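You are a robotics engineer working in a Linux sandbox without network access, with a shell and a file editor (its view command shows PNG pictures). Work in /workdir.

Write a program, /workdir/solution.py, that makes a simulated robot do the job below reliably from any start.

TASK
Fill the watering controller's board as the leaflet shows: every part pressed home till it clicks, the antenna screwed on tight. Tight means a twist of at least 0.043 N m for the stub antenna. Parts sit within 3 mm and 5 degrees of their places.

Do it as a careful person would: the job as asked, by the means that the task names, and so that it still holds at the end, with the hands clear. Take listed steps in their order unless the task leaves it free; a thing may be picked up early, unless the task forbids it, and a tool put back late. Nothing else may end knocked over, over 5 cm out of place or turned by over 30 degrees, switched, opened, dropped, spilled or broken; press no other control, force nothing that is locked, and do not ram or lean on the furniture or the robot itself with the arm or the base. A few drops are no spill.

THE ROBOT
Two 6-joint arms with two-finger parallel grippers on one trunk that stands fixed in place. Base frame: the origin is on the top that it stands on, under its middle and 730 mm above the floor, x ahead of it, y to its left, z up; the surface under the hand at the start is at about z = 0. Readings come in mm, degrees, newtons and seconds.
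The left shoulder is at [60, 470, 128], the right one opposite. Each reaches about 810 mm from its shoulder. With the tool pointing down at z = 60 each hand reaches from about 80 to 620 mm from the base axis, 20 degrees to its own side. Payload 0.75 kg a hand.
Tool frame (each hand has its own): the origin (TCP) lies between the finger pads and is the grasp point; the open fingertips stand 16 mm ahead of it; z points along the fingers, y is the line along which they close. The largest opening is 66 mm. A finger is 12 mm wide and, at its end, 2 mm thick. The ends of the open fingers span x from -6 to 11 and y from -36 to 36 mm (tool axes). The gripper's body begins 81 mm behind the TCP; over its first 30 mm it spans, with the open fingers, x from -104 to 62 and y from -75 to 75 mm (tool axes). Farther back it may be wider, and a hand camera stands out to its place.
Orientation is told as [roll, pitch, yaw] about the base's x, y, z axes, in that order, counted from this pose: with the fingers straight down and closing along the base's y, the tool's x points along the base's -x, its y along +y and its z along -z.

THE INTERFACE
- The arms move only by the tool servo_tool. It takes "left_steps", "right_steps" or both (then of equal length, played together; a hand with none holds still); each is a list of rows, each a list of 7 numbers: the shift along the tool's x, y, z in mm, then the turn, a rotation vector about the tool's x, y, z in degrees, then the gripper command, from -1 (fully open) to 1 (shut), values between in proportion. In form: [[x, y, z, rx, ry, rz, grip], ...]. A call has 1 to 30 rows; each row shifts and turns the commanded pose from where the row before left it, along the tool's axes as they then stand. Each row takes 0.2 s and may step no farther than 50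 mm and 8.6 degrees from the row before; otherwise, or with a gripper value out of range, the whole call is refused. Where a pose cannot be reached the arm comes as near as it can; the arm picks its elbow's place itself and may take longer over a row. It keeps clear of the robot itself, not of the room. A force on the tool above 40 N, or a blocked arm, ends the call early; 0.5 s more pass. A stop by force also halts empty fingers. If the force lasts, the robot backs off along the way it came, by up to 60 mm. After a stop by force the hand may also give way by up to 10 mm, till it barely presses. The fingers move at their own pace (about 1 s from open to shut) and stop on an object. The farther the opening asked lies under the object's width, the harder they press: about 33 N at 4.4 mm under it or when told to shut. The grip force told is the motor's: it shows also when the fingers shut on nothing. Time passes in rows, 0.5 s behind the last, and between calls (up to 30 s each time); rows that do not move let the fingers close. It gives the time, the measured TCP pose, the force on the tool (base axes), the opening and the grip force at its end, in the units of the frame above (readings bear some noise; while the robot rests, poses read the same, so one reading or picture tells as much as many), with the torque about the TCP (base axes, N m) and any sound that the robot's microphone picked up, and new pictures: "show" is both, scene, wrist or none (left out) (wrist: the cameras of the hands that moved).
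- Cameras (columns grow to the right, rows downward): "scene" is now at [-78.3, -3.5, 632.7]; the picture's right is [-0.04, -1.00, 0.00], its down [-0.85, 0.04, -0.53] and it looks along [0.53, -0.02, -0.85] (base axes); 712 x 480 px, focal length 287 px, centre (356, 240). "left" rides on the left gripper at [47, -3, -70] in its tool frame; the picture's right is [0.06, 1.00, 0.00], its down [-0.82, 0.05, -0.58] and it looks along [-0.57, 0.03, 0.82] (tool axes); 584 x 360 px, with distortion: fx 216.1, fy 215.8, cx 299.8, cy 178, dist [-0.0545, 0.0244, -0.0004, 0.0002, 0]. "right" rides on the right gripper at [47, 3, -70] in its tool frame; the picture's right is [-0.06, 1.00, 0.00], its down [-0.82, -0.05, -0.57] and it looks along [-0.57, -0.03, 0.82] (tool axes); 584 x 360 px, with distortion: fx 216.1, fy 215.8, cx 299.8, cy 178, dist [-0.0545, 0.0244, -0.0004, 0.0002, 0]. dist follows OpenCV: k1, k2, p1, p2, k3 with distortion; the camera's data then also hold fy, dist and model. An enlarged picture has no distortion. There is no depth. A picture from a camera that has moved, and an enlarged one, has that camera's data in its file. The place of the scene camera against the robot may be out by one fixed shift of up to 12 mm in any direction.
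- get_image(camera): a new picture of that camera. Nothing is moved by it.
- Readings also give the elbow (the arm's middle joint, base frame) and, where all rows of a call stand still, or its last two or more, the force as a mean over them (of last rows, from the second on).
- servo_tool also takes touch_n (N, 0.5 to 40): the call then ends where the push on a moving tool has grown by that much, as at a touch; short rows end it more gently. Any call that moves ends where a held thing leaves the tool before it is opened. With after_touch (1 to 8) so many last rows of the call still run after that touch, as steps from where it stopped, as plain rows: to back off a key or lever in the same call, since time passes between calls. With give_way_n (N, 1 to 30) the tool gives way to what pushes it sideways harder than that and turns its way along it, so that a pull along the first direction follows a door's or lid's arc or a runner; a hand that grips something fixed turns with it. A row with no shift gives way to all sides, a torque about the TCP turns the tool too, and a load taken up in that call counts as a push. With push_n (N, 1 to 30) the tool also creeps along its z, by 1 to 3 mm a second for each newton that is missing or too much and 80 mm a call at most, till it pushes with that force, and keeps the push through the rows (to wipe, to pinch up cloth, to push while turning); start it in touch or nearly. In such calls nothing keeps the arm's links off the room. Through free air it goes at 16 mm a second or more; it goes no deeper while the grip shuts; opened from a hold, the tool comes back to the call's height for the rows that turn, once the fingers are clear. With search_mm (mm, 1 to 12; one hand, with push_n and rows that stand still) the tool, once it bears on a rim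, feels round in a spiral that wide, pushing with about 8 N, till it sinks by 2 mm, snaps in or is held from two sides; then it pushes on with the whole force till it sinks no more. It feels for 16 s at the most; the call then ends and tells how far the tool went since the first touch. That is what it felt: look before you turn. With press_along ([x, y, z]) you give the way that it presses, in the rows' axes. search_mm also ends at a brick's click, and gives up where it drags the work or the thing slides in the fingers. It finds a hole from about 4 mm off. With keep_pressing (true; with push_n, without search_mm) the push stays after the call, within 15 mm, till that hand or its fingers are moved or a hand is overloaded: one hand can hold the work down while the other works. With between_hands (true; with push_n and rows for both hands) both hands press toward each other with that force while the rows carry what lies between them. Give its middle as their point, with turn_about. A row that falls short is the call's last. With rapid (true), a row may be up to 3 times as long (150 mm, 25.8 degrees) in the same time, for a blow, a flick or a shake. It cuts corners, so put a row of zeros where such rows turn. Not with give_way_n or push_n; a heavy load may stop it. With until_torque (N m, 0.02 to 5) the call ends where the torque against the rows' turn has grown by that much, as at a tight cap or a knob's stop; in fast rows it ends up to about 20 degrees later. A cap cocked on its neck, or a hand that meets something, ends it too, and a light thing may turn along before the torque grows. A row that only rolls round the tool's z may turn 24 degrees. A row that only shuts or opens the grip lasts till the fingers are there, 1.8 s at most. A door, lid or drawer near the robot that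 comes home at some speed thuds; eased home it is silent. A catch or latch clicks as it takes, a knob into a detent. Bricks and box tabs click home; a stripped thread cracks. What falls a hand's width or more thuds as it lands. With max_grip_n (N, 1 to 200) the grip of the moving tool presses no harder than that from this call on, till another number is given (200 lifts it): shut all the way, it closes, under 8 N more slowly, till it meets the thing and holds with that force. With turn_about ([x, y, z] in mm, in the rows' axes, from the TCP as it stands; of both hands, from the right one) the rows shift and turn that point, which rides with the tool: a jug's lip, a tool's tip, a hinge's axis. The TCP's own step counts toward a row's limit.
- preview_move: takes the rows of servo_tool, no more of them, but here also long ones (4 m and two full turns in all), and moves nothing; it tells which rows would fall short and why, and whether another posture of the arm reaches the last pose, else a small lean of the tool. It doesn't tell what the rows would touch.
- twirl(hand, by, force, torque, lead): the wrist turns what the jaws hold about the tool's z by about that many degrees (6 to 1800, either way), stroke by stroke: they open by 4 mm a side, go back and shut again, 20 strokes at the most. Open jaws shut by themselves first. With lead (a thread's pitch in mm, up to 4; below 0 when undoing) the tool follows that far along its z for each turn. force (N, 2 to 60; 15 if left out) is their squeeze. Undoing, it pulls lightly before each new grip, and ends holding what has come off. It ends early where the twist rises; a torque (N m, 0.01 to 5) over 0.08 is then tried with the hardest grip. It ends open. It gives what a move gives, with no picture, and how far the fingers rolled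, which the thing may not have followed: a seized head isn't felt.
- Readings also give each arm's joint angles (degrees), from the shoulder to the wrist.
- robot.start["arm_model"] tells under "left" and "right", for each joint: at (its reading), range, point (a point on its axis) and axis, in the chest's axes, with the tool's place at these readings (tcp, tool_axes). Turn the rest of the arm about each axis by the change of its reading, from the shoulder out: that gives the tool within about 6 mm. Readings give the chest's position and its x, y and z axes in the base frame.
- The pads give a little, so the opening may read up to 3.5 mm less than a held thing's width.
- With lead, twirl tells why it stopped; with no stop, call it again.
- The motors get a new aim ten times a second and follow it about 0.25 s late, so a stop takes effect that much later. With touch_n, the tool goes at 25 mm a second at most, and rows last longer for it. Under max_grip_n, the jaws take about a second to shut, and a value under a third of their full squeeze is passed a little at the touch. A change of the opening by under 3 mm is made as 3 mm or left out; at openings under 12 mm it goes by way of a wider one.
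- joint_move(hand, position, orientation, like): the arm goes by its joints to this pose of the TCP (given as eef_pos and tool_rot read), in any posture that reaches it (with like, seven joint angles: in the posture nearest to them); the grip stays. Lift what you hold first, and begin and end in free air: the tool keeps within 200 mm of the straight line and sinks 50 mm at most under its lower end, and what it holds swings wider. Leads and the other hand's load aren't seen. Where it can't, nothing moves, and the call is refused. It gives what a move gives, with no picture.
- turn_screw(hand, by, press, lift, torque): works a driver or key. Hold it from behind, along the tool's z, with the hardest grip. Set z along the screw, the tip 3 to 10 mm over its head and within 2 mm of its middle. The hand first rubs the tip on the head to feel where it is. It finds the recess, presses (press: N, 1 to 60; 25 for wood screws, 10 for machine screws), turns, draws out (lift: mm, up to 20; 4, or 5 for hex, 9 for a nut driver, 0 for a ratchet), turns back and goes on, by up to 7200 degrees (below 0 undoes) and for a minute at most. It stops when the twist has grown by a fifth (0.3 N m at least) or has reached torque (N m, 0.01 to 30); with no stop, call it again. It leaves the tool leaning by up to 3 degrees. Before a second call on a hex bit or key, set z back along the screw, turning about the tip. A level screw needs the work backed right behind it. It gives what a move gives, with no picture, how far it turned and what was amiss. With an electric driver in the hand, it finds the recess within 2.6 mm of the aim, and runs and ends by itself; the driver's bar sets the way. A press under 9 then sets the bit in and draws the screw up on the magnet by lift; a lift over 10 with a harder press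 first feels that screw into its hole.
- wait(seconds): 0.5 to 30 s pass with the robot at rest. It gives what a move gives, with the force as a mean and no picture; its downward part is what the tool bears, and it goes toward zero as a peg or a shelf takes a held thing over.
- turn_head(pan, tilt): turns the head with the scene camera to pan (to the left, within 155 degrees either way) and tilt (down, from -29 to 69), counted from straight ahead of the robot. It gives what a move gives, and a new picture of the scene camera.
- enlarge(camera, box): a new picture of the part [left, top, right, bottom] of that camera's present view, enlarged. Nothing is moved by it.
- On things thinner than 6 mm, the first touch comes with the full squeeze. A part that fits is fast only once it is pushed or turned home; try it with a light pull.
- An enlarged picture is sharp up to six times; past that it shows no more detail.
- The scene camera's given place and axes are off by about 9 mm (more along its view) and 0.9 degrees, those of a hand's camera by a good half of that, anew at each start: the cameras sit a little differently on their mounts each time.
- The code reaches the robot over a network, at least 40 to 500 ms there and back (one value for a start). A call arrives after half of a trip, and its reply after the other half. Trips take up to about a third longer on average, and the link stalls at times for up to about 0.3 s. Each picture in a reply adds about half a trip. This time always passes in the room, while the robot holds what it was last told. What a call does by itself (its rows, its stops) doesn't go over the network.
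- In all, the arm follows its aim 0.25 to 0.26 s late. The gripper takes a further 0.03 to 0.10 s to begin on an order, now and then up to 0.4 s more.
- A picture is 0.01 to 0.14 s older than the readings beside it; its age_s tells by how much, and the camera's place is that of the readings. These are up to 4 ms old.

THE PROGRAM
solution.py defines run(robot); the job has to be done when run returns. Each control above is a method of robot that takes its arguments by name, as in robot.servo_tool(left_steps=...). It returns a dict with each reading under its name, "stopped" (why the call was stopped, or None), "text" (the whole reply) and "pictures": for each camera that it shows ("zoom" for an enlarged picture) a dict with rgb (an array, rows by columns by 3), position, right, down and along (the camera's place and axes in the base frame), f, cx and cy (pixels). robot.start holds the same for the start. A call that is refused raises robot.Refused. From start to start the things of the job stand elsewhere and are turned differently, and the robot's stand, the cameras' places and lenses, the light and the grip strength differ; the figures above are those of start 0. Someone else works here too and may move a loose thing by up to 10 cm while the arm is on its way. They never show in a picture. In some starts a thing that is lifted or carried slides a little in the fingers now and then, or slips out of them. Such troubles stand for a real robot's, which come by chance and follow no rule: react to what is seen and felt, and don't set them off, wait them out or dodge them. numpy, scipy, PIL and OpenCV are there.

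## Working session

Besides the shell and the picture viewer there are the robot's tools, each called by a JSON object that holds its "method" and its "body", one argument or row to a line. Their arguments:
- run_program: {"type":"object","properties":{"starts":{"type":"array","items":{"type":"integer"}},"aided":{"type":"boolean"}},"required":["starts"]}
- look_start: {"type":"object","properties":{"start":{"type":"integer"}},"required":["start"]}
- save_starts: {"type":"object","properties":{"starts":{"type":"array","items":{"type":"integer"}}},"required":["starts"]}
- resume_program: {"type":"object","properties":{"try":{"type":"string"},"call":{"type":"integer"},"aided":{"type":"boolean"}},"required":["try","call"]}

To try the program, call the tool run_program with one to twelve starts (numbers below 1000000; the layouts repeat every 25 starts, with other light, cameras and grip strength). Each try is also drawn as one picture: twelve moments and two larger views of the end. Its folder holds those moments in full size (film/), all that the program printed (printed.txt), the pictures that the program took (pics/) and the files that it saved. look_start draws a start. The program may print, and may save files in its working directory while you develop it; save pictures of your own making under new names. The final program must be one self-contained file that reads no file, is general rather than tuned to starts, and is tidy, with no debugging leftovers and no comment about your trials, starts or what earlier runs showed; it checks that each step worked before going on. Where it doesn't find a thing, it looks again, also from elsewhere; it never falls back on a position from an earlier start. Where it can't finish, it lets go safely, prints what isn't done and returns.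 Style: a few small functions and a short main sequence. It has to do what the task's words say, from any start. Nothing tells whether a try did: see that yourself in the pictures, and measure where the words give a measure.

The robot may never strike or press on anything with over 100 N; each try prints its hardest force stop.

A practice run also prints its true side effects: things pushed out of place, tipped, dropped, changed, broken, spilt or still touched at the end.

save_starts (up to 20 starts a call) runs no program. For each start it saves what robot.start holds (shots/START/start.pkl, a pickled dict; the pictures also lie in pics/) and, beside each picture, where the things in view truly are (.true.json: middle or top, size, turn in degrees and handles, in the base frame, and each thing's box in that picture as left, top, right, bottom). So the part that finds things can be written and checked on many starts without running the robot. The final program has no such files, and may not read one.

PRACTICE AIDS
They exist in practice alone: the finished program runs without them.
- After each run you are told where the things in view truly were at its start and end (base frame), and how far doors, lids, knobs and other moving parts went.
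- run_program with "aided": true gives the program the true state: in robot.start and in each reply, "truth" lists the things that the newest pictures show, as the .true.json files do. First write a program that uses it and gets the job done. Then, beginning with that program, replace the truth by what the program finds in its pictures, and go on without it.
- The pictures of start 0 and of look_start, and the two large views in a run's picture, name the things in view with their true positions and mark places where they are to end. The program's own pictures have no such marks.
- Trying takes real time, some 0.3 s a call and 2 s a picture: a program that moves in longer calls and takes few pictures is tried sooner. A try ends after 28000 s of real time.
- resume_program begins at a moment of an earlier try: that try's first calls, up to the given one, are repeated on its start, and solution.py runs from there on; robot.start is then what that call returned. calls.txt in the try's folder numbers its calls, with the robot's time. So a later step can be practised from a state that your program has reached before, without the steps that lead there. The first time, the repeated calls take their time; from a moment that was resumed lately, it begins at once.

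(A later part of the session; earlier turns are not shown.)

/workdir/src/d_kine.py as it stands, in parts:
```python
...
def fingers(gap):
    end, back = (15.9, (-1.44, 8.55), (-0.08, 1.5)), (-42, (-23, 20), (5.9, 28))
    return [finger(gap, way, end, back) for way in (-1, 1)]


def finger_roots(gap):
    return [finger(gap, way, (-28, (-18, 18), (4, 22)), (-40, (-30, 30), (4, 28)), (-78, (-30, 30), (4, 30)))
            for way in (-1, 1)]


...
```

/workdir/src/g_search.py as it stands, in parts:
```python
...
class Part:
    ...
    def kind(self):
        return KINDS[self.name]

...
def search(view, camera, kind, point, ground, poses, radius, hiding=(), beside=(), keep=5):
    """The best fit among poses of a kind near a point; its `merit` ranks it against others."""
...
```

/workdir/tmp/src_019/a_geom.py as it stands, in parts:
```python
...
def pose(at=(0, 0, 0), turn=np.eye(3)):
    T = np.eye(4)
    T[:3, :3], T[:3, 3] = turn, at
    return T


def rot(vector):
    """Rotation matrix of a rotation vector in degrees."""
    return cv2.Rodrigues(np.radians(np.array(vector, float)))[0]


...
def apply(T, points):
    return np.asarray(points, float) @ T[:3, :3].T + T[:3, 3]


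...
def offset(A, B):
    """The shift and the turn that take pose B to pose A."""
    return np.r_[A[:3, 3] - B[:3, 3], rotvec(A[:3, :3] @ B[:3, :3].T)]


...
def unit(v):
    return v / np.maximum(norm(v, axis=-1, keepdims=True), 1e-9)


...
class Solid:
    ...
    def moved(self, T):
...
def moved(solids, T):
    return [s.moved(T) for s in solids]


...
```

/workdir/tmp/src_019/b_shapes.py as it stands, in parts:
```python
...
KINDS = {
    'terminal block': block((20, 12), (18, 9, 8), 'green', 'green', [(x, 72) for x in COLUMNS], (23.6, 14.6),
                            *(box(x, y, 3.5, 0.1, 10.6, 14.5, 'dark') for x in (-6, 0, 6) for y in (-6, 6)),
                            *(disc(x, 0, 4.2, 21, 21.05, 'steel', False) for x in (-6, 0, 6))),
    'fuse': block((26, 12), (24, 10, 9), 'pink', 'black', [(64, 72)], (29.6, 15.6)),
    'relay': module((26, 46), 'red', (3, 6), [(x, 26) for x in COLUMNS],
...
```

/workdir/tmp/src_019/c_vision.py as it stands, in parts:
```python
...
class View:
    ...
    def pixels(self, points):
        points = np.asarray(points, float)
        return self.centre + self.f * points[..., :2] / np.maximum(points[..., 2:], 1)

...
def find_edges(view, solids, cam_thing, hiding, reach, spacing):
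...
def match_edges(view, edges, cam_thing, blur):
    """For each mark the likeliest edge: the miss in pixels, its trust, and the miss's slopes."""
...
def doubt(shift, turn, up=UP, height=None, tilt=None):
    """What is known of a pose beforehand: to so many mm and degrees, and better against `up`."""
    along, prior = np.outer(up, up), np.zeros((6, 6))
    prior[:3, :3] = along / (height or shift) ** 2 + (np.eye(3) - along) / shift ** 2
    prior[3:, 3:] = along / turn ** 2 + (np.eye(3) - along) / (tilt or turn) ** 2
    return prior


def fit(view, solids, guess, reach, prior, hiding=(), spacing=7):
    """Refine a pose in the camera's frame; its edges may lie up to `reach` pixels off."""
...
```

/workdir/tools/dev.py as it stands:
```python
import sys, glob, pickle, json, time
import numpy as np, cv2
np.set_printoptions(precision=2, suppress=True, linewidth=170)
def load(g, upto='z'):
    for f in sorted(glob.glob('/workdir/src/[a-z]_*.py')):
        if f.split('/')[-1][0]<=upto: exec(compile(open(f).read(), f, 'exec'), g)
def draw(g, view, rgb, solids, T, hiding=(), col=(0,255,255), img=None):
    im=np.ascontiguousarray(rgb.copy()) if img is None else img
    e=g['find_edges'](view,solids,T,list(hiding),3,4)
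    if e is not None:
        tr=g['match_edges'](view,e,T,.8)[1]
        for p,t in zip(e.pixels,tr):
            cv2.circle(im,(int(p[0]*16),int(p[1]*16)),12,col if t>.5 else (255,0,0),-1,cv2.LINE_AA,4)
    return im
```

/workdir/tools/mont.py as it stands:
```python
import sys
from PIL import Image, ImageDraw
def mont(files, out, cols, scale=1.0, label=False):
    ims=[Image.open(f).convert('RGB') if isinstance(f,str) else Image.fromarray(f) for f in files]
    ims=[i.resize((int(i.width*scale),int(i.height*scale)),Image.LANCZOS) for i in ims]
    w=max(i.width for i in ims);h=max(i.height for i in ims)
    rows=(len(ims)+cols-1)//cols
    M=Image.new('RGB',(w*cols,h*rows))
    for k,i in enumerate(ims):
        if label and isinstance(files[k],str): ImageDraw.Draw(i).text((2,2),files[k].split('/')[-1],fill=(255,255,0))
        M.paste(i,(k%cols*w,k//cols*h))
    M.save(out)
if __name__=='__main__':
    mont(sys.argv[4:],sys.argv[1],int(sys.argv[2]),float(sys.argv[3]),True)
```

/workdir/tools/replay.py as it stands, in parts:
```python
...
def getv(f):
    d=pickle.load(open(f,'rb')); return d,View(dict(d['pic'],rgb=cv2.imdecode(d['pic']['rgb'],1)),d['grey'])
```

View /workdir/tmp/m.png

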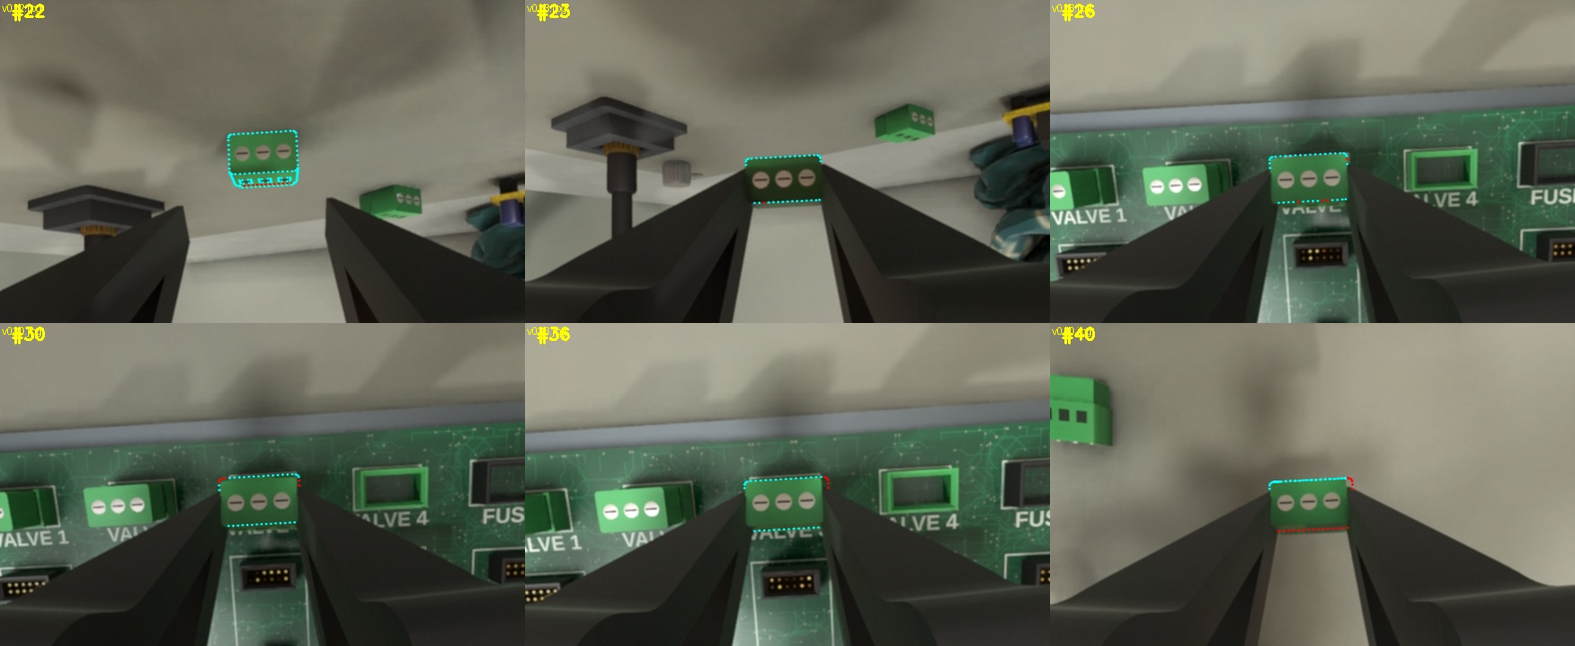

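```bash
cd /workdir; cat tools/replay.py; cat src/c_vision.py
```

```text
import sys,os,re; sys.path.insert(0,'/workdir/tools')
from dev import *
from mont import mont
load(globals(),'k')
LOG=[]
def note(*a,pic=None): LOG.append(a)
def tilt_of(T): return float(np.degrees(np.arccos(np.clip(T[2,2],-1,1))))
def pic(f):
    j=json.load(open(f)); j['rgb']=np.ascontiguousarray(cv2.imread(f.replace('.json','.png'))[...,::-1]); return j
class FakeArm(Arm):
    def __init__(s,hand): s.hand,s.side=hand,SIDES[hand]; s.base,s.zero,s.local,s.parked=np.eye(4),np.zeros(6),np.eye(4),True; s.part=s.held=None; s.mount=pose((47,0,-70),np.array([[0,1,0],[-.82,0,-.572],[-.572,0,.82]]).T)
class FakeRig:
    def __init__(s,run):
        fs=[f for f in sorted(glob.glob(f'/workdir/runs/{run}/pics/*.json'),key=lambda f:int(f.split('/')[-1].split('_')[0]))][:90]
        js=[json.load(open(f)) for f in fs]; keep=[(f,j) for f,j in zip(fs,js) if j['position'][2]>500]
        s.greys={'scene':bench_grey(pic(keep[0][0])['rgb'])}
        n=7 if int(run[:3])<23 else 10
        k=next(i for i in range(len(keep)) if all('zoom' in f for f,_ in keep[i:i+n]))
        s.q=[f for f,_ in keep[k-1:k+n]]
        if n==7: s.q=s.q[:5]+s.q[2:]
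    def call(s,name,**k): return dict(pictures=dict(scene=pic(s.q.pop(0))))
    def zoom(s,*a): return View(pic(s.q.pop(0)),s.greys['scene'])
def bench_of(run,name='terminal block'):
    b=object.__new__(Bench); b.rig=FakeRig(run); b.arms=[FakeArm(h) for h in SIDES]
    b.camera=b.board=b.mat=b.fell_at=b.holder=None; b.loose,b.seated,b.mistaken=[],[],[]
    for h,x in re.findall(r'calibrated (\w+) \[(.*?)\]',open(f'/workdir/runs/{run}/log.txt').read()):
        x=np.array(x.split(),float); a=b.arms[h=='right']; a.base,a.zero=pose(x[:3]),x[3:9]
    b.survey(name); return b
def dump(b): return dict(board=b.board,mat=b.mat,holder=b.holder and b.holder.pose,loose=[(p.name,p.pose) for p in b.loose],seated=[(p.name,p.pose) for p in b.seated],arms=[(a.base,a.zero,a.local,a.mount) for a in b.arms])
def undump(f):
    d=pickle.load(open(f,'rb')); b=object.__new__(Bench); b.arms=[FakeArm(h) for h in SIDES]; b.mistaken=[]; b.fell_at=None
    b.board,b.mat=d['board'],d['mat']; b.holder=None if d['holder'] is None else Part('holder',d['holder'])
    b.loose,b.seated=[Part(*p) for p in d['loose']],[Part(*p) for p in d['seated']]
    for a,x in zip(b.arms,d['arms']): a.base,a.zero,a.local,a.mount=x
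    return b
def getv(f):
    d=pickle.load(open(f,'rb')); return d,View(dict(d['pic'],rgb=cv2.imdecode(d['pic']['rgb'],1)),d['grey'])


# ---------------------------------------------------------------- pictures

CONTRAST = np.float32([0.6, 0.6, 1, 0])  # how much each of a pixel's tones counts toward an edge


class View:
    """A picture without distortion, its colours balanced so that the bench is a grey of 1."""

    def __init__(self, picture, grey):
        self.picture, self.grey = picture, grey
        self.f, self.centre = picture['f'], np.array([picture['cx'] - 0.5, picture['cy'] - 0.5])
        self.rgb = picture['rgb'].astype(np.float32) / np.float32(grey)
        self.size = np.array(self.rgb.shape[1::-1])
        self.rough = roughness(self.rgb)
        self.tones = self.softened(0.7)

    def softened(self, blur):
        return np.dstack([tones(cv2.GaussianBlur(self.rgb, (0, 0), blur)), self.rough])

    def around(self, point, radius):
        """The part of the picture near a point, balanced on the bench right there."""
        low, high = (np.clip(self.pixels(point) + way * radius * self.f / point[2], 10 + 10 * way,
                             self.size - 10 + 10 * way).astype(int) for way in (-1, 1))
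        rgb = self.picture['rgb'][low[1]:high[1], low[0]:high[0]]
        cx, cy = self.centre + 0.5 - low
        return View(dict(self.picture, rgb=rgb, cx=cx, cy=cy), bench_grey(rgb, self.grey))

    def pixels(self, points):
        points = np.asarray(points, float)
        return self.centre + self.f * points[..., :2] / np.maximum(points[..., 2:], 1)

    def rays(self, pixels):
        flat = (np.asarray(pixels, float) - self.centre) / self.f
        return unit(np.concatenate([flat, np.ones_like(flat[..., :1])], -1))

    def shows(self, pixels, margin=0):
        return ((pixels >= margin) & (pixels <= self.size - 1 - margin)).all(-1)


def sampled(image, pixels):
    return cv2.remap(image, np.float32(pixels), None, cv2.INTER_LINEAR, borderMode=cv2.BORDER_REPLICATE)


def camera_pose(picture):
    axes = np.c_[picture['right'], picture['down'], picture['along']]
    return pose(picture['position'], Rotation.from_matrix(axes).as_matrix())


def tones(rgb):
    """Two chroma values and the logarithm of the brightness."""
    r, g, b = np.moveaxis(np.float32(rgb), -1, 0)
    level = (r + g + b) / 3 + 0.12
    return np.stack([(r - g) / level, (r + g - 2 * b) / (np.float32(1.732) * level), np.log(level / 1.12)], -1)


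def roughness(rgb):
    """The strength of fine detail, as a multiple of the picture's grain."""
    light = np.log(rgb.mean(2) + np.float32(0.12))
    detail = cv2.GaussianBlur(light, (0, 0), 0.6) - cv2.GaussianBlur(light, (0, 0), 1.6)
    strength = cv2.GaussianBlur(abs(detail), (0, 0), 1.8)
    return strength / max(np.percentile(strength[::3, ::3], 25), 0.002)


def bench_grey(rgb, usual=None):
    """The colour of the plain surfaces in a picture; the usual one where there are too few."""
    pixels = np.float32(rgb[::3, ::3]).reshape(-1, 3) + 1
    balanced = pixels if usual is None else pixels / usual
    level = balanced.mean(1)
    plain = (np.ptp(balanced, axis=1) < 0.4 * level) & (level > np.percentile(level, 35))
    return np.median(pixels[plain], axis=0) if usual is None or plain.mean() > 0.25 else usual


def likeness(tone, colour):
    """How well these tones suit a surface of that colour, from 0 to 1, in shade or glare."""
    strength, light = np.hypot(tone[..., 0], tone[..., 1]), tone[..., 2]
    if colour in FINISHES:
        return sigmoid(FINISHES[colour] * (tone[..., 3] - 2.8) / 0.4) * sigmoid((0.35 - strength) / 0.05)
    if colour in GREYS:
        low, high, tinge, least = GREYS[colour]
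        like = sigmoid((light - low) / 0.1) * sigmoid((high - light) / 0.1) * sigmoid((tinge - strength) / 0.05)
        return np.maximum(like, least * sigmoid((max(tinge, 0.3) - strength) / 0.05))
    hue, weakest, spread = HUES[colour]
    weakest = np.maximum(weakest * np.exp(-1.6 * np.maximum(light + 0.5, 0)), 0.13)
    off = (np.degrees(np.arctan2(tone[..., 1], tone[..., 0])) - hue + 180) % 360 - 180
    return sigmoid((strength - weakest) / (0.2 * weakest)) * np.exp(-0.5 * (off / spread) ** 4)


# ---------------------------------------------------------------- fitting shapes to edges

@dataclass
class Edges:
    """Marks on a shape's visible edges, and the evidence for an edge on a line across each."""
    points: np.ndarray
    pixels: np.ndarray
    normals: np.ndarray
    evidence: np.ndarray
    weight: np.ndarray
    source: np.ndarray


def visible_marks(view, solids, cam_thing, hiding, spacing):
    """Marks on the edges that the camera sees, with the solids on their inner and outer side."""
    eye, found = inv(cam_thing)[:3, 3], []
    for k, s in enumerate(solids):
        middle = apply(cam_thing, s.middle)
        if s.marked and view.shows(view.pixels(middle), -1.5 * view.f * s.radius / max(middle[2], 1)):
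            gap = spacing * norm(middle) / view.f
            edge, share = s.marks(gap)
            points, way = s.along(edge, share)
            facing = (s.sides[edge] * (eye - points)[:, None]).sum(2) > 0
            sharp = (s.sides[edge].prod(1).sum(1) < 0.5) & (s.colour != 'line')
            keep = facing.any(1) & (sharp | ~facing.all(1))
            found.append(np.c_[points, way, s.sides[edge].sum(1), np.minimum(norm(way, axis=1) / gap, 1),
                               np.full(len(edge), k), edge, share][keep])
    found = np.vstack(found) if found else np.zeros((0, 13))
    found = found[view.shows(view.pixels(apply(cam_thing, found[:, :3])), 3)]
    points, way = found[:, :3], unit(found[:, 3:6])
    sight = unit(points - eye)
    out = unit(np.cross(sight, way))
    out *= np.where((out * found[:, 6:9]).sum(1) < 0, -1, 1)[:, None]
    far = norm(points - eye, axis=1)
    everything = solids + moved(hiding, inv(cam_thing))
    aside = out * 1.5 / view.f
    first, depth = cast(everything, eye, np.vstack([sight, unit(sight - aside), unit(sight + aside)]))
    first, depth = first.reshape(3, -1), depth.reshape(3, -1)
    keep = (depth[0] > far - 0.15) & (first[1:] < len(solids)).all(0)
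    return found[keep], out[keep], first[1, keep], first[2, keep]


def find_edges(view, solids, cam_thing, hiding, reach, spacing):
    found, out, inner, outer = visible_marks(view, solids, cam_thing, hiding, spacing)
    if len(found) < 8:
        return None
    points = found[:, :3]
    pixels = view.pixels(apply(cam_thing, points))
    tangents = unit(view.pixels(apply(cam_thing, points + 0.1 * unit(found[:, 3:6]))) - pixels)
    normals = tangents[:, ::-1] * [1, -1]
    outward = view.pixels(apply(cam_thing, points + 0.1 * out)) - pixels
    normals *= np.where((normals * outward).sum(1) < 0, -1, 1)[:, None]
    line = pixels[:, None] + np.arange(-reach - 3, reach + 4)[None, :, None] * normals[:, None]
    tone = sum(sampled(view.tones, line + side * tangents[:, None]) for side in (-1.5, 0, 1.5)) / 3

    def across(values, by):
        return values[:, 3 + by:values.shape[1] - 3 + by]

    def suits(solid_index, by):
        result = np.zeros((len(points), 2 * reach + 1))
        for colour in set(colours[solid_index]) - {None, 'line'}:
            rows = colours[solid_index] == colour
            result[rows] = likeness(across(tone, by)[rows], colour)
        return result

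    colours = np.array([s.colour for s in solids] + [None])
    step = norm((across(tone, 1) - across(tone, -1)) * CONTRAST, axis=2)
    inside, outside = suits(inner, -3), np.where(outer[:, None] < 0, 1 - 0.7 * suits(inner, 3), suits(outer, 3))
    crease = colours[inner] == colours[outer]
    evidence = step / (step + 0.08) * (0.25 + 0.75 * inside) * (0.4 + 0.6 * outside)
    printed = colours[found[:, 10].astype(int)] == 'line'
    light = tone[..., 2]
    ridge = np.maximum(across(light, 0) - np.maximum(across(light, -3), across(light, 3)), 0)
    evidence[printed] = (ridge / (ridge + 0.25))[printed]
    sharpness = np.where(printed[:, None], across(light, 0), step)
    peak = (sharpness >= np.roll(sharpness, 1, 1)) & (sharpness > np.roll(sharpness, -1, 1))
    before, after = np.roll(sharpness, 1, 1), np.roll(sharpness, -1, 1)
    exact = np.arange(-reach, reach + 1) + np.clip(
        0.5 * (before - after) / np.minimum(before - 2 * sharpness + after, -1e-6), -0.5, 0.5)
    peak[:, [0, -1]] = False
    weight = found[:, 9] * np.where(crease & ~printed, 0.35, 1)
    return Edges(points, pixels, normals, np.stack([evidence * peak * view.shows(across(line, 0)), exact]),
                 weight, found[:, 10:])


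def match_edges(view, edges, cam_thing, blur):
    """For each mark the likeliest edge: the miss in pixels, its trust, and the miss's slopes."""
    points = apply(cam_thing, edges.points)
    miss = edges.evidence[1] - ((view.pixels(points) - edges.pixels) * edges.normals).sum(1)[:, None]
    trust = edges.evidence[0] ** 2 * np.exp(-0.5 * (miss / blur) ** 2)
    rows, best = np.arange(len(points)), trust.argmax(1)
    pull = np.c_[edges.normals, -(edges.normals * points[:, :2]).sum(1) / points[:, 2]] * view.f / points[:, 2:]
    slopes = np.c_[pull, np.radians(np.cross(points - cam_thing[:3, 3], pull))]
    return miss[rows, best], trust[rows, best] / (trust[rows, best] + 0.04), slopes


@dataclass
class Fit:
    pose: np.ndarray
    score: float = 0.0
    marks: float = 0.0
    spread: np.ndarray = field(default_factory=lambda: 1e4 * np.eye(6))  # covariance of `offset`
    merit: float = 0.0


def doubt(shift, turn, up=UP, height=None, tilt=None):
    """What is known of a pose beforehand: to so many mm and degrees, and better against `up`."""
    along, prior = np.outer(up, up), np.zeros((6, 6))
    prior[:3, :3] = along / (height or shift) ** 2 + (np.eye(3) - along) / shift ** 2
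    prior[3:, 3:] = along / turn ** 2 + (np.eye(3) - along) / (tilt or turn) ** 2
    return prior


def fit(view, solids, guess, reach, prior, hiding=(), spacing=7):
    """Refine a pose in the camera's frame; its edges may lie up to `reach` pixels off."""
    T, hiding = guess, list(hiding)
    for reach in [r for r in (reach, reach // 2) if r > 4] + [4, 3]:
        edges = find_edges(view, solids, T, hiding, reach, spacing)
        if edges is None:
            return Fit(guess)
        for blur in np.maximum(reach * np.array([0.6, 0.45, 0.35, 0.25]), 0.8):
            miss, trust, slopes = match_edges(view, edges, T, blur)
            weight = trust * edges.weight / (1 + (miss / blur) ** 2) / blur ** 2 * 0.25
            normal = slopes.T @ (slopes * weight[:, None]) + prior
            step = np.linalg.solve(normal, slopes.T @ (weight * miss) - prior @ offset(T, guess))
            T = pose(T[:3, 3] + step[:3], rot(step[3:]) @ T[:3, :3])
    trust = match_edges(view, edges, T, 0.8)[1]
    return Fit(T, np.average(trust, weights=edges.weight), edges.weight.sum(), inv(normal))


# ---------------------------------------------------------------- searching

def edge_directions(image, faint):
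    """Cosine and sine of twice each edge's direction; edges under `faint` fade out."""
    gx, gy = (np.atleast_3d(cv2.Sobel(image, cv2.CV_32F, *order, scale=0.25)) for order in ((1, 0), (0, 1)))
    xx, yy, xy = (gx * gx).sum(2), (gy * gy).sum(2), (gx * gy).sum(2)
    return (xx - yy) / (xx + yy + faint ** 2), 2 * xy / (xx + yy + faint ** 2)


class Patch:
    """A coarse cut-out of a view, against which a shape is tried in many poses."""

    def __init__(self, view, point, radius, grain=1.0):
        self.view, self.step = view, max(grain * view.f / point[2], 1.0)
        ticks = np.arange(-int(radius / grain), int(radius / grain) + 1) * self.step
        self.grid = view.pixels(point) + np.stack(np.meshgrid(ticks, ticks), -1)
        self.tones = sampled(view.softened(0.4 * self.step), self.grid)
        self.known = np.float32(view.shows(self.grid))
        self.votes = {}
        self.lines = [line * self.known for line in edge_directions(self.tones * CONTRAST, 0.1)]

    def hide(self, solids):
        first = cast(solids, np.zeros(3), self.view.rays(self.grid).reshape(-1, 3))[0]
        self.known *= first.reshape(self.known.shape) < 0
        self.lines = [line * self.known for line in self.lines]

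    def vote(self, colour):
        if colour not in self.votes:
            like = likeness(self.tones, colour)
            common = np.average(like, weights=self.known + 1e-6)
            self.votes[colour] = np.float32(np.log((0.9 * like + 0.1) / (0.9 * max(common, 0.2) + 0.1)) * self.known)
        return self.votes[colour]

    def scores(self, solids, cam_thing):
        """The shape's score at every shift within the patch, and where in that it stands now."""
        view = self.view
        corners = view.pixels(apply(cam_thing, np.vstack([s.corners for s in solids])))
        low = np.clip((corners.min(0) - self.grid[0, 0]) / self.step - 1, 0, len(self.grid) - 2).astype(int)
        high = np.clip((corners.max(0) - self.grid[0, 0]) / self.step + 3, low + 2, len(self.grid)).astype(int)
        pixels = self.grid[low[1]:high[1], low[0]:high[0]]
        thing_cam = inv(cam_thing)
        first = cast(solids, thing_cam[:3, 3], view.rays(pixels).reshape(-1, 3) @ thing_cam[:3, :3].T)[0]
        colours = sorted({s.colour for s in solids})
        drawn = np.array([colours.index(s.colour) for s in solids] + [-1])[first].reshape(pixels.shape[:2])
        areas = np.float32(drawn[..., None] == np.arange(len(colours)))
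        layers = [(self.vote(c), areas[..., k]) for k, c in enumerate(colours)]
        layers += [(3 * seen, line) for seen, line in zip(self.lines, edge_directions(areas, 0.4))]
        return sum(cv2.matchTemplate(seen, drawing, cv2.TM_CCORR) for seen, drawing in layers), low

    def score(self, solids, cam_thing):
        scores, (column, row) = self.scores(solids, cam_thing)
        return scores[row, column]

    def best_place(self, solids, cam_thing):
        """Slide the shape over the patch: the best score, and the pose carried to that place."""
        scores, now = self.scores(solids, cam_thing)
        _, score, _, place = cv2.minMaxLoc(scores)
        centre = self.view.pixels(cam_thing[:3, 3])
        swing = turn_onto(*self.view.rays([centre, centre + (place - now) * self.step]))
        return score, pose(turn=swing) @ cam_thing
```

```bash
cd /workdir; cat src/b_shapes.py
```

```text
# ---------------------------------------------------------------- the kit

# Tinted surfaces: hue, least strength, spread of hue.
HUES = {'red': (20, 0.5, 20), 'blue': (-102, 0.45, 25), 'indigo': (-80, 0.4, 38), 'green': (162, 0.4, 22),
        'purple': (-65, 0.25, 24), 'yellow': (75, 0.5, 14), 'teal': (-145, 0.35, 22), 'orange': (50, 0.65, 15),
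        'pink': (-2, 0.3, 20), 'board': (180, 0.25, 30), 'brass': (65, 0.4, 20)}
# Grey surfaces: range of brightness, most tinge, and how well any tone may suit them in glare.
GREYS = {'black': (-9, -0.55, 0.55, 0), 'dark': (-9, -0.2, 0.45, 0), 'light': (-0.3, 9, 0.3, 0.1),
         'bright': (0.1, 9, 0.35, 0.3), 'grey': (-9, 9, 0.35, 0), 'gloss': (-9, -0.4, 0.3, 0.4),
         'steel': (-0.8, 9, 0.5, 0.5), 'screen': (-9, -0.4, 9, 0.5), 'any': (-9, 9, 9, 1)}
FINISHES = {'ribbed': 1, 'smooth': -1}  # grey surfaces told by their fine detail

BOARD_TOP, MAT_TOP = 24.0, 11.0
PLUG = 8.0  # height of a plug, which is also how deep it goes home
DECK = 9.6  # top of a module's circuit board


def resting_poses(solids):
    """The poses in which a shape lies on level ground at z = 0, each with its tipping angle."""
    corners = np.vstack([s.corners for s in solids if np.ptp(s.corners, axis=0).min() > 0.5])
    weight = np.average([s.middle for s in solids], 0, [ConvexHull(s.corners).volume for s in solids])
    rests = []
    for plane in Solid(corners, 'any').planes:
        T = pose(-plane[3] * UP, turn_onto(plane[:3], -UP))
        points, centre = apply(T, corners), apply(T, weight)
        foot = points[points[:, 2] < 0.02, :2] - centre[:2]
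        if np.linalg.svd(foot - foot.mean(0))[1][-1] > 0.5:
            margin = np.degrees(np.arctan2(-ConvexHull(foot).equations[:, 2].max(), centre[2]))
            if margin > 3:
                rests.append((T, margin))
    return sorted(rests, key=lambda rest: -rest[0][2, 2])


@dataclass
class Kind:
    """A kind of part. Its frame has z up from the plug's tip, and is the board's once seated."""
    solids: list
    holds: list  # the solids that may be gripped, first the one by which it is pressed home
    seats: list
    outline: tuple
    sockets: list
    colour: str
    depth: float = PLUG  # how far it goes down from where it meets its socket
    sits: float = 0.0  # height over the board once it is home
    round: bool = False
    turns: tuple = (0,)  # the turns about its z in which it is the same to its socket
    upright: int = 50  # how far the hand may lean against it while pressing it home

    def __post_init__(self):
        self.handle, self.corners = self.holds[0], np.vstack([s.corners for s in self.solids])
        self.middle = (self.corners.min(0) + self.corners.max(0)) / 2
        self.radius = norm(self.corners - self.middle, axis=1).max()
        self.skin = edge_points(self.solids, 4)
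        self.swivels = len(self.handle.corners) == len(KNOB.corners) and not self.round  # held by a round piece
        self.bulk = [s for s in self.solids if np.ptp(s.corners[:, :2], axis=0).min() > 0.5]  # without side markings
        self.rests = resting_poses(self.solids)
        if self.round:
            self.rests = list({round(T[2, 2], 1): (squared(T), margin) for T, margin in self.rests}.values())


def module(size, colour, pins, seats, handle, *others):
    """A circuit board with a plug under each end; `pins` counts their columns, near end first."""
    plugs, sockets = [], []
    for side, count in zip((-1, 1), pins):
        offset, length = side * (max(size) / 2 - 5.5), count * 2.54 + 0.3
        x, y, w, d = (0, offset, length, 5.1) if size[1] > size[0] else (offset, 0, 5.1, length)
        plugs.append(box(x, y, w, d, 0, PLUG, 'black'))
        sockets.append(box(x, y, w + 4.2, d + 4.2, 0, 8.2, 'black'))
    solids = [box(0, 0, *size, PLUG, DECK, colour, 1.5), handle, *others, *plugs]
    core = box(*handle.middle[:2] / 2, 4, 4, PLUG, max(s.corners[:, 2].max() for s in solids), colour)
    return Kind(solids, [handle, solids[0], core], seats, np.add(size, 1.6), sockets, colour)


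def block(body, plug, colour, socket, seats, outline, *others):
    """A plain body on one plug. It can also be taken lengthwise, by its top and its plug's tip."""
    handle, core = box(0, 0, *body, plug[2], 21, colour, 1.0), box(0, 0, *plug[:2], 0, 21, colour)
    return Kind([handle, box(0, 0, *plug[:2], 0, plug[2], colour), *others], [handle, core], seats, outline,
                [box(0, 0, plug[0] + 4.3, plug[1] + 4.3, 0, plug[2] + 0.2, socket)], colour, plug[2], turns=(0, 180))


def label(x, y, width, depth):
    return box(x, y, width, depth, DECK, DECK + 0.02, 'any', marked=False)


def lid(x, y, width, depth, top):
    return box(x, y, width, depth, top - 0.05, top + 0.02, 'bright', 1.2, marked=False)


COLUMNS = (-112, -68, -24, 20)
KNOB, SLEEVE = disc(0, 0, 18.2, 0, 16, 'ribbed'), disc(0, 0, 12.6, 13, 30, 'dark')
KINDS = {
    'terminal block': block((20, 12), (18, 9, 8), 'green', 'green', [(x, 72) for x in COLUMNS], (23.6, 14.6),
                            *(box(x, y, 3.5, 0.1, 10.6, 14.5, 'dark') for x in (-6, 0, 6) for y in (-6, 6)),
                            *(disc(x, 0, 4.2, 21, 21.05, 'steel', False) for x in (-6, 0, 6))),
    'fuse': block((26, 12), (24, 10, 9), 'pink', 'black', [(64, 72)], (29.6, 15.6)),
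    'relay': module((26, 46), 'red', (3, 6), [(x, 26) for x in COLUMNS],
                    box(0, 2, 15.5, 19, DECK, 23.6, 'indigo'), label(0, -19, 19, 5)),
    'wireless board': module((26, 48), 'gloss', (5, 2), [(108, 24)],
                             box(0, 4, 17, 22, DECK, 17.6, 'steel', 1.2), lid(0, 4, 17, 22, 17.6),
                             label(0, -20, 14, 5)),
    'power module': module((24, 42), 'yellow', (7, 4), [(64, 26)], box(0, 1, 16, 16, DECK, 22.6, 'black'),
                           disc(-5, 15, 7, DECK, 19.4, 'blue'), disc(5, 15, 7, DECK, 19.4, 'blue')),
    'soil board': module((22, 34), 'light', (2, 5), [(-17, -50)], box(0, 6, 10, 10, DECK, 18.6, 'blue'),
                         box(0, -5.4, 5, 5, DECK, 10.8, 'black')),
    'clock board': module((26, 38), 'blue', (5, 3), [(-60, -50)], disc(0, 4, 23, DECK, 15.1, 'black'),
                          disc(0, 4, 20, 15.1, 17.5, 'any'), label(0, -15, 21, 5)),
    'main controller': module((34, 60), 'purple', (7, 10), [(-108, -46)],
                              box(0, 4, 20, 22, DECK, 17.6, 'steel', 1.2), lid(0, 4, 20, 22, 17.6),
                              box(0, 25, 9, 7.5, DECK, 12.8, 'grey', 1.2)),
    'alarm': module((32, 22), 'orange', (3, 2), [(104, -27)], disc(0, 2.5, 14.9, DECK, 18.4, 'screen'),
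                    label(0, -7.5, 20, 4)),
    'display': module((46, 38), 'teal', (5, 9), [(36, -50)], box(0, 2.5, 40, 27, DECK, 16.2, 'screen')),
    'knob': Kind([KNOB, disc(0, 0, 18.2, 16, 16.02, 'grey', False), disc(0, 0, 12, 16, 16.04, 'smooth', False),
                  disc(0, 0, 18.2, -0.02, 0, 'grey', False), disc(0, 0, 6.5, -0.04, 0, 'dark')],
                 [KNOB], [(82, -68), (118, -68)], (17.6, 17.6),
                 [box(0, 0, 13, 13, 0, 6.5, 'light'), disc(0, 0, 5.8, 6.5, 16.7, 'light')], 'ribbed', 9.2, 7.5, True,
                 (0, 90, 180, 270), 20),
    'antenna': Kind([disc(0, 0, 15.8, 0, 13, 'brass'), SLEEVE, disc(0, 0, 8.6, 30, 62, 'dark')], [SLEEVE], [(108, 73)],
                    (15.6, 15.6), [disc(0, 0, 9.4, 0, 7, 'brass', False), disc(0, 0, 6.3, 7, 14, 'brass', False)],
                    'black', 7, 7, True, (0, 90, 180, 270), 0),
}


def board_solids():
    """The empty carrier board; its frame lies on the green face, x right and y away from the robot."""
    solids = [box(0, 0, 270, 184, -1.6, 0, 'board', 4), box(0, 0, 286, 200, -11.6, -7.6, 'any', 10, False)]
    for kind in KINDS.values():
        w, d = kind.outline
        for x, y in kind.seats:
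            solids += moved(kind.sockets, pose((x, y, 0)))
            for side in (-1, 1):
                solids += [box(x + side * w / 2, y, 0.02, d, 0, 0.01, 'line'),
                           box(x, y + side * d / 2, w, 0.02, 0, 0.01, 'line')]
    return solids


BOARD = board_solids()
MAT = [box(0, 0, 800, 320, -MAT_TOP, 0, 'any')]
HOLDER = [box(0, 0, 44, 44, 0, 4, 'dark', 3), box(0, 0, 33.5, 33.5, 4, 14, 'dark')]
IN_HOLDER = pose((0, 0, 4))
KINDS['holder'] = Kind(HOLDER + moved(KINDS['antenna'].solids, IN_HOLDER), HOLDER, [], (), [], 'dark')
KINDS['holder'].rests = KINDS['holder'].rests[:1]
```

```bash
cd /workdir; cat > tmp/held_stats.py <<'E'
import re,glob,sys,numpy as np
np.set_printoptions(precision=1,suppress=True,linewidth=200)
for d in sorted(glob.glob('runs/'+sys.argv[1])):
    name=None;k=0
    try: L=open(d+'/log.txt').read().split('\n')
    except: continue
    for i,l in enumerate(L):
        if '=====' in l: name=l.split('===== ')[1][:6]
        if ' gripped ' in l: k=0
        m=re.search(r'held ([\d.]+) \[(.*?)\] gap ([\d.]+) (#\d+)',l)
        if m:
            o=np.array(m[2].split(),float); k+=1
            if np.linalg.norm(o[:3])>float(sys.argv[2]) or (np.linalg.norm(o[3:])>3 and name not in('knob [','antenn')):
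                out=next((x for x in L[i:] if ' home ' in x or 'TROUBLE' in x or ' put ' in x or 'stroke' in x),'')
                print(d[5:],l.split()[0],name,k,m[1],o,m[4],'->',' '.join(out.split()[2:9])[:44] if 'TROUBLE' in out else out.split()[2:3])
E
python tmp/held_stats.py '02[03]_*' 2.6
```

```text
020_start53 487 displa 2 0.75 [ 0.2  0.   2.9 -1.  -0.1  0. ] #108 -> ['put']
020_start55 255 relay  2 0.92 [ 0.   0.1  3.4 -0.1 -0.4 -0. ] #48 -> ['home']
020_start58 151 termin 1 0.90 [ 4.4  0.   4.1  0.1 15.1 -0.2] #20 -> TROUBLE the terminal block does not go
020_start58 250 termin 1 0.89 [ 3.3 -0.1  3.8 -0.  14.6 -0.1] #42 -> TROUBLE the terminal block does not go
020_start63 140 termin 1 0.66 [-1.1  0.2  3.9  0.1  0.1  0. ] #23 -> ['home']
020_start63 142 termin 2 0.84 [ 1.3 -0.4 -2.6  0.1  6.7 -0. ] #24 -> ['home']
020_start63 351 power  1 0.60 [ 0.4 -0.1 -2.9 -0.1  0.  -0.2] #61 -> ['home']
023_start60 76 termin 1 0.86 [ 1.4 -0.   3.2  0.   8.   0.1] #5 -> ['home']
023_start60 78 termin 2 0.83 [ 1.6 -0.  -2.8  0.   0.  -0.1] #6 -> ['home']
023_start60 117 termin 1 0.89 [ 0.7  0.1  3.6  0.1  8.  -0.1] #14 -> ['home']
023_start60 119 termin 2 0.81 [ 1.4  0.  -2.5  0.   0.  -0. ] #15 -> ['home']
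023_start60 160 termin 1 0.88 [-1.7  0.1 -2.   0.1 -0.  -0.1] #24 -> ['put']
023_start60 183 termin 3 0.82 [ 2.   0.   2.4 -0.   7.8 -0. ] #30 -> ['home']
023_start60 191 termin 4 0.82 [-1.9 -0.  -2.5  0.1 -8.   0. ] #32 -> ['home']
023_start60 253 termin 3 0.79 [ 2.1 -0.  -1.7  0.  20.1  0.5] #49 -> TROUBLE the terminal block does not go
023_start60 346 termin 1 0.81 [ 0.8 -0.2  1.2  0.1  7.5 -0.1] #70 -> TROUBLE the terminal block did not click
023_start65 219 termin 1 0.88 [ 0.4  0.1  2.9  0.   8.2 -0.1] #42 -> ['home']
023_start65 221 termin 2 0.85 [ 1.2 -0.1 -2.4 -0.1  0.  -0. ] #43 -> ['home']
023_start83 201 fuse [ 3 0.93 [ 2.  -0.1  3.2  0.1  8.9 -0.1] #38 -> TROUBLE the fuse does not go into
023_start83 265 fuse [ 10 0.62 [-2.3  0.  -2.8 -0.1 -8.6  0.1] #52 -> ['put']
023_start87 159 termin 1 0.83 [ 3.1 -0.2  4.  -0.2 14.4  0. ] #23 -> TROUBLE the terminal block does not go
023_start88 385 clock  2 0.80 [ 0.6 -0.6 -0.4  0.3  0.1  6.2] #82 -> ['home']
```

```bash
cd /workdir; cat > tmp/t_held.py <<'E'
import sys; sys.path.insert(0,'/workdir/tools')
from replay import *
np.set_printoptions(precision=1,suppress=True,linewidth=200)
ims=[]
for spec in sys.argv[1:]:
    run,n=spec.split(':'); n=int(n)
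    d,v=getv(f'runs/{run}/v{n:03d}.pkl'); kind=KINDS[d['name']]
    l=next(l for l in open(f'runs/{run}/log.txt') if l.rstrip().endswith(f'#{n}'))
    o=np.array(re.search(r'\[(.*?)\]',l)[1].split(),float)
    (cam,mount,gap),=d['cams'].values()
    new=mount@d['pose']; old=pose(new[:3,3]-o[:3],rot(-o[3:])@new[:3,:3])
    hiding=moved(fingers(gap+1)+finger_roots(gap),inv(mount))
    first=fit(v,kind.bulk,inv(mount)@old,14,doubt(3,.4,inv(mount)[:3,1],1,1),hiding)
    print(spec,'first',round(first.score,2),round(first.marks),offset(mount@first.pose,old),'old',old[:3,3],'view dir in part',unit(inv(inv(mount)@old)[:3,3]-[0,0,21]).round(2)*100)
    c=v.pixels(apply(d['pose'],kind.middle)).astype(int); r=75;S=3
    for P in (None,inv(mount)@old,first.pose,d['pose']):
        im=cv2.resize(v.picture['rgb'][c[1]-60:c[1]+60,c[0]-r:c[0]+r],None,fx=S*.85,fy=S*.85,interpolation=cv2.INTER_CUBIC)
        im=np.uint8(255*(im/255)**.7)
        if P is not None:
            e=find_edges(v,kind.bulk,P,hiding,3,5)
            for p,t in zip(e.pixels,match_edges(v,e,P,.8)[1]):
                p=(p+.5-(c[0]-r,c[1]-60))*S*.85-.5; cv2.circle(im,(int(p[0]*16),int(p[1]*16)),20,(0,255,255) if t>.5 else (255,0,0),-1,cv2.LINE_AA,4)
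        ims.append(im)
cv2.imwrite('tmp/m.png',np.vstack([np.hstack(ims[i:i+4]) for i in range(0,len(ims),4)])[...,::-1])
E
python tmp/t_held.py 023_start87:23 023_start83:38 023_start60:14 020_start58:20
```

```text
023_start87:23 first 0.61 33 [-0.6 -0.2  0.2 -0.1  0.  -0.1] old [-5.8 -0.  27.9] view dir in part [  5. -20.  98.]
023_start83:38 first 0.56 52 [ 1.3 -0.1  2.   0.   0.2 -0.1] old [-4.5  0.1 27.3] view dir in part [  6. -22.  97.]
023_start60:14 first 0.62 32 [-0.6  0.1 -0.3  0.1 -0.  -0.1] old [-4.5 -0.  27.7] view dir in part [ -0. -21.  98.]
020_start58:20 first 0.5 44 [ 0.7  0.  -0.8  0.1 -0.  -0.2] old [-5.5  0.  29.2] view dir in part [  3. -27.  96.]
```

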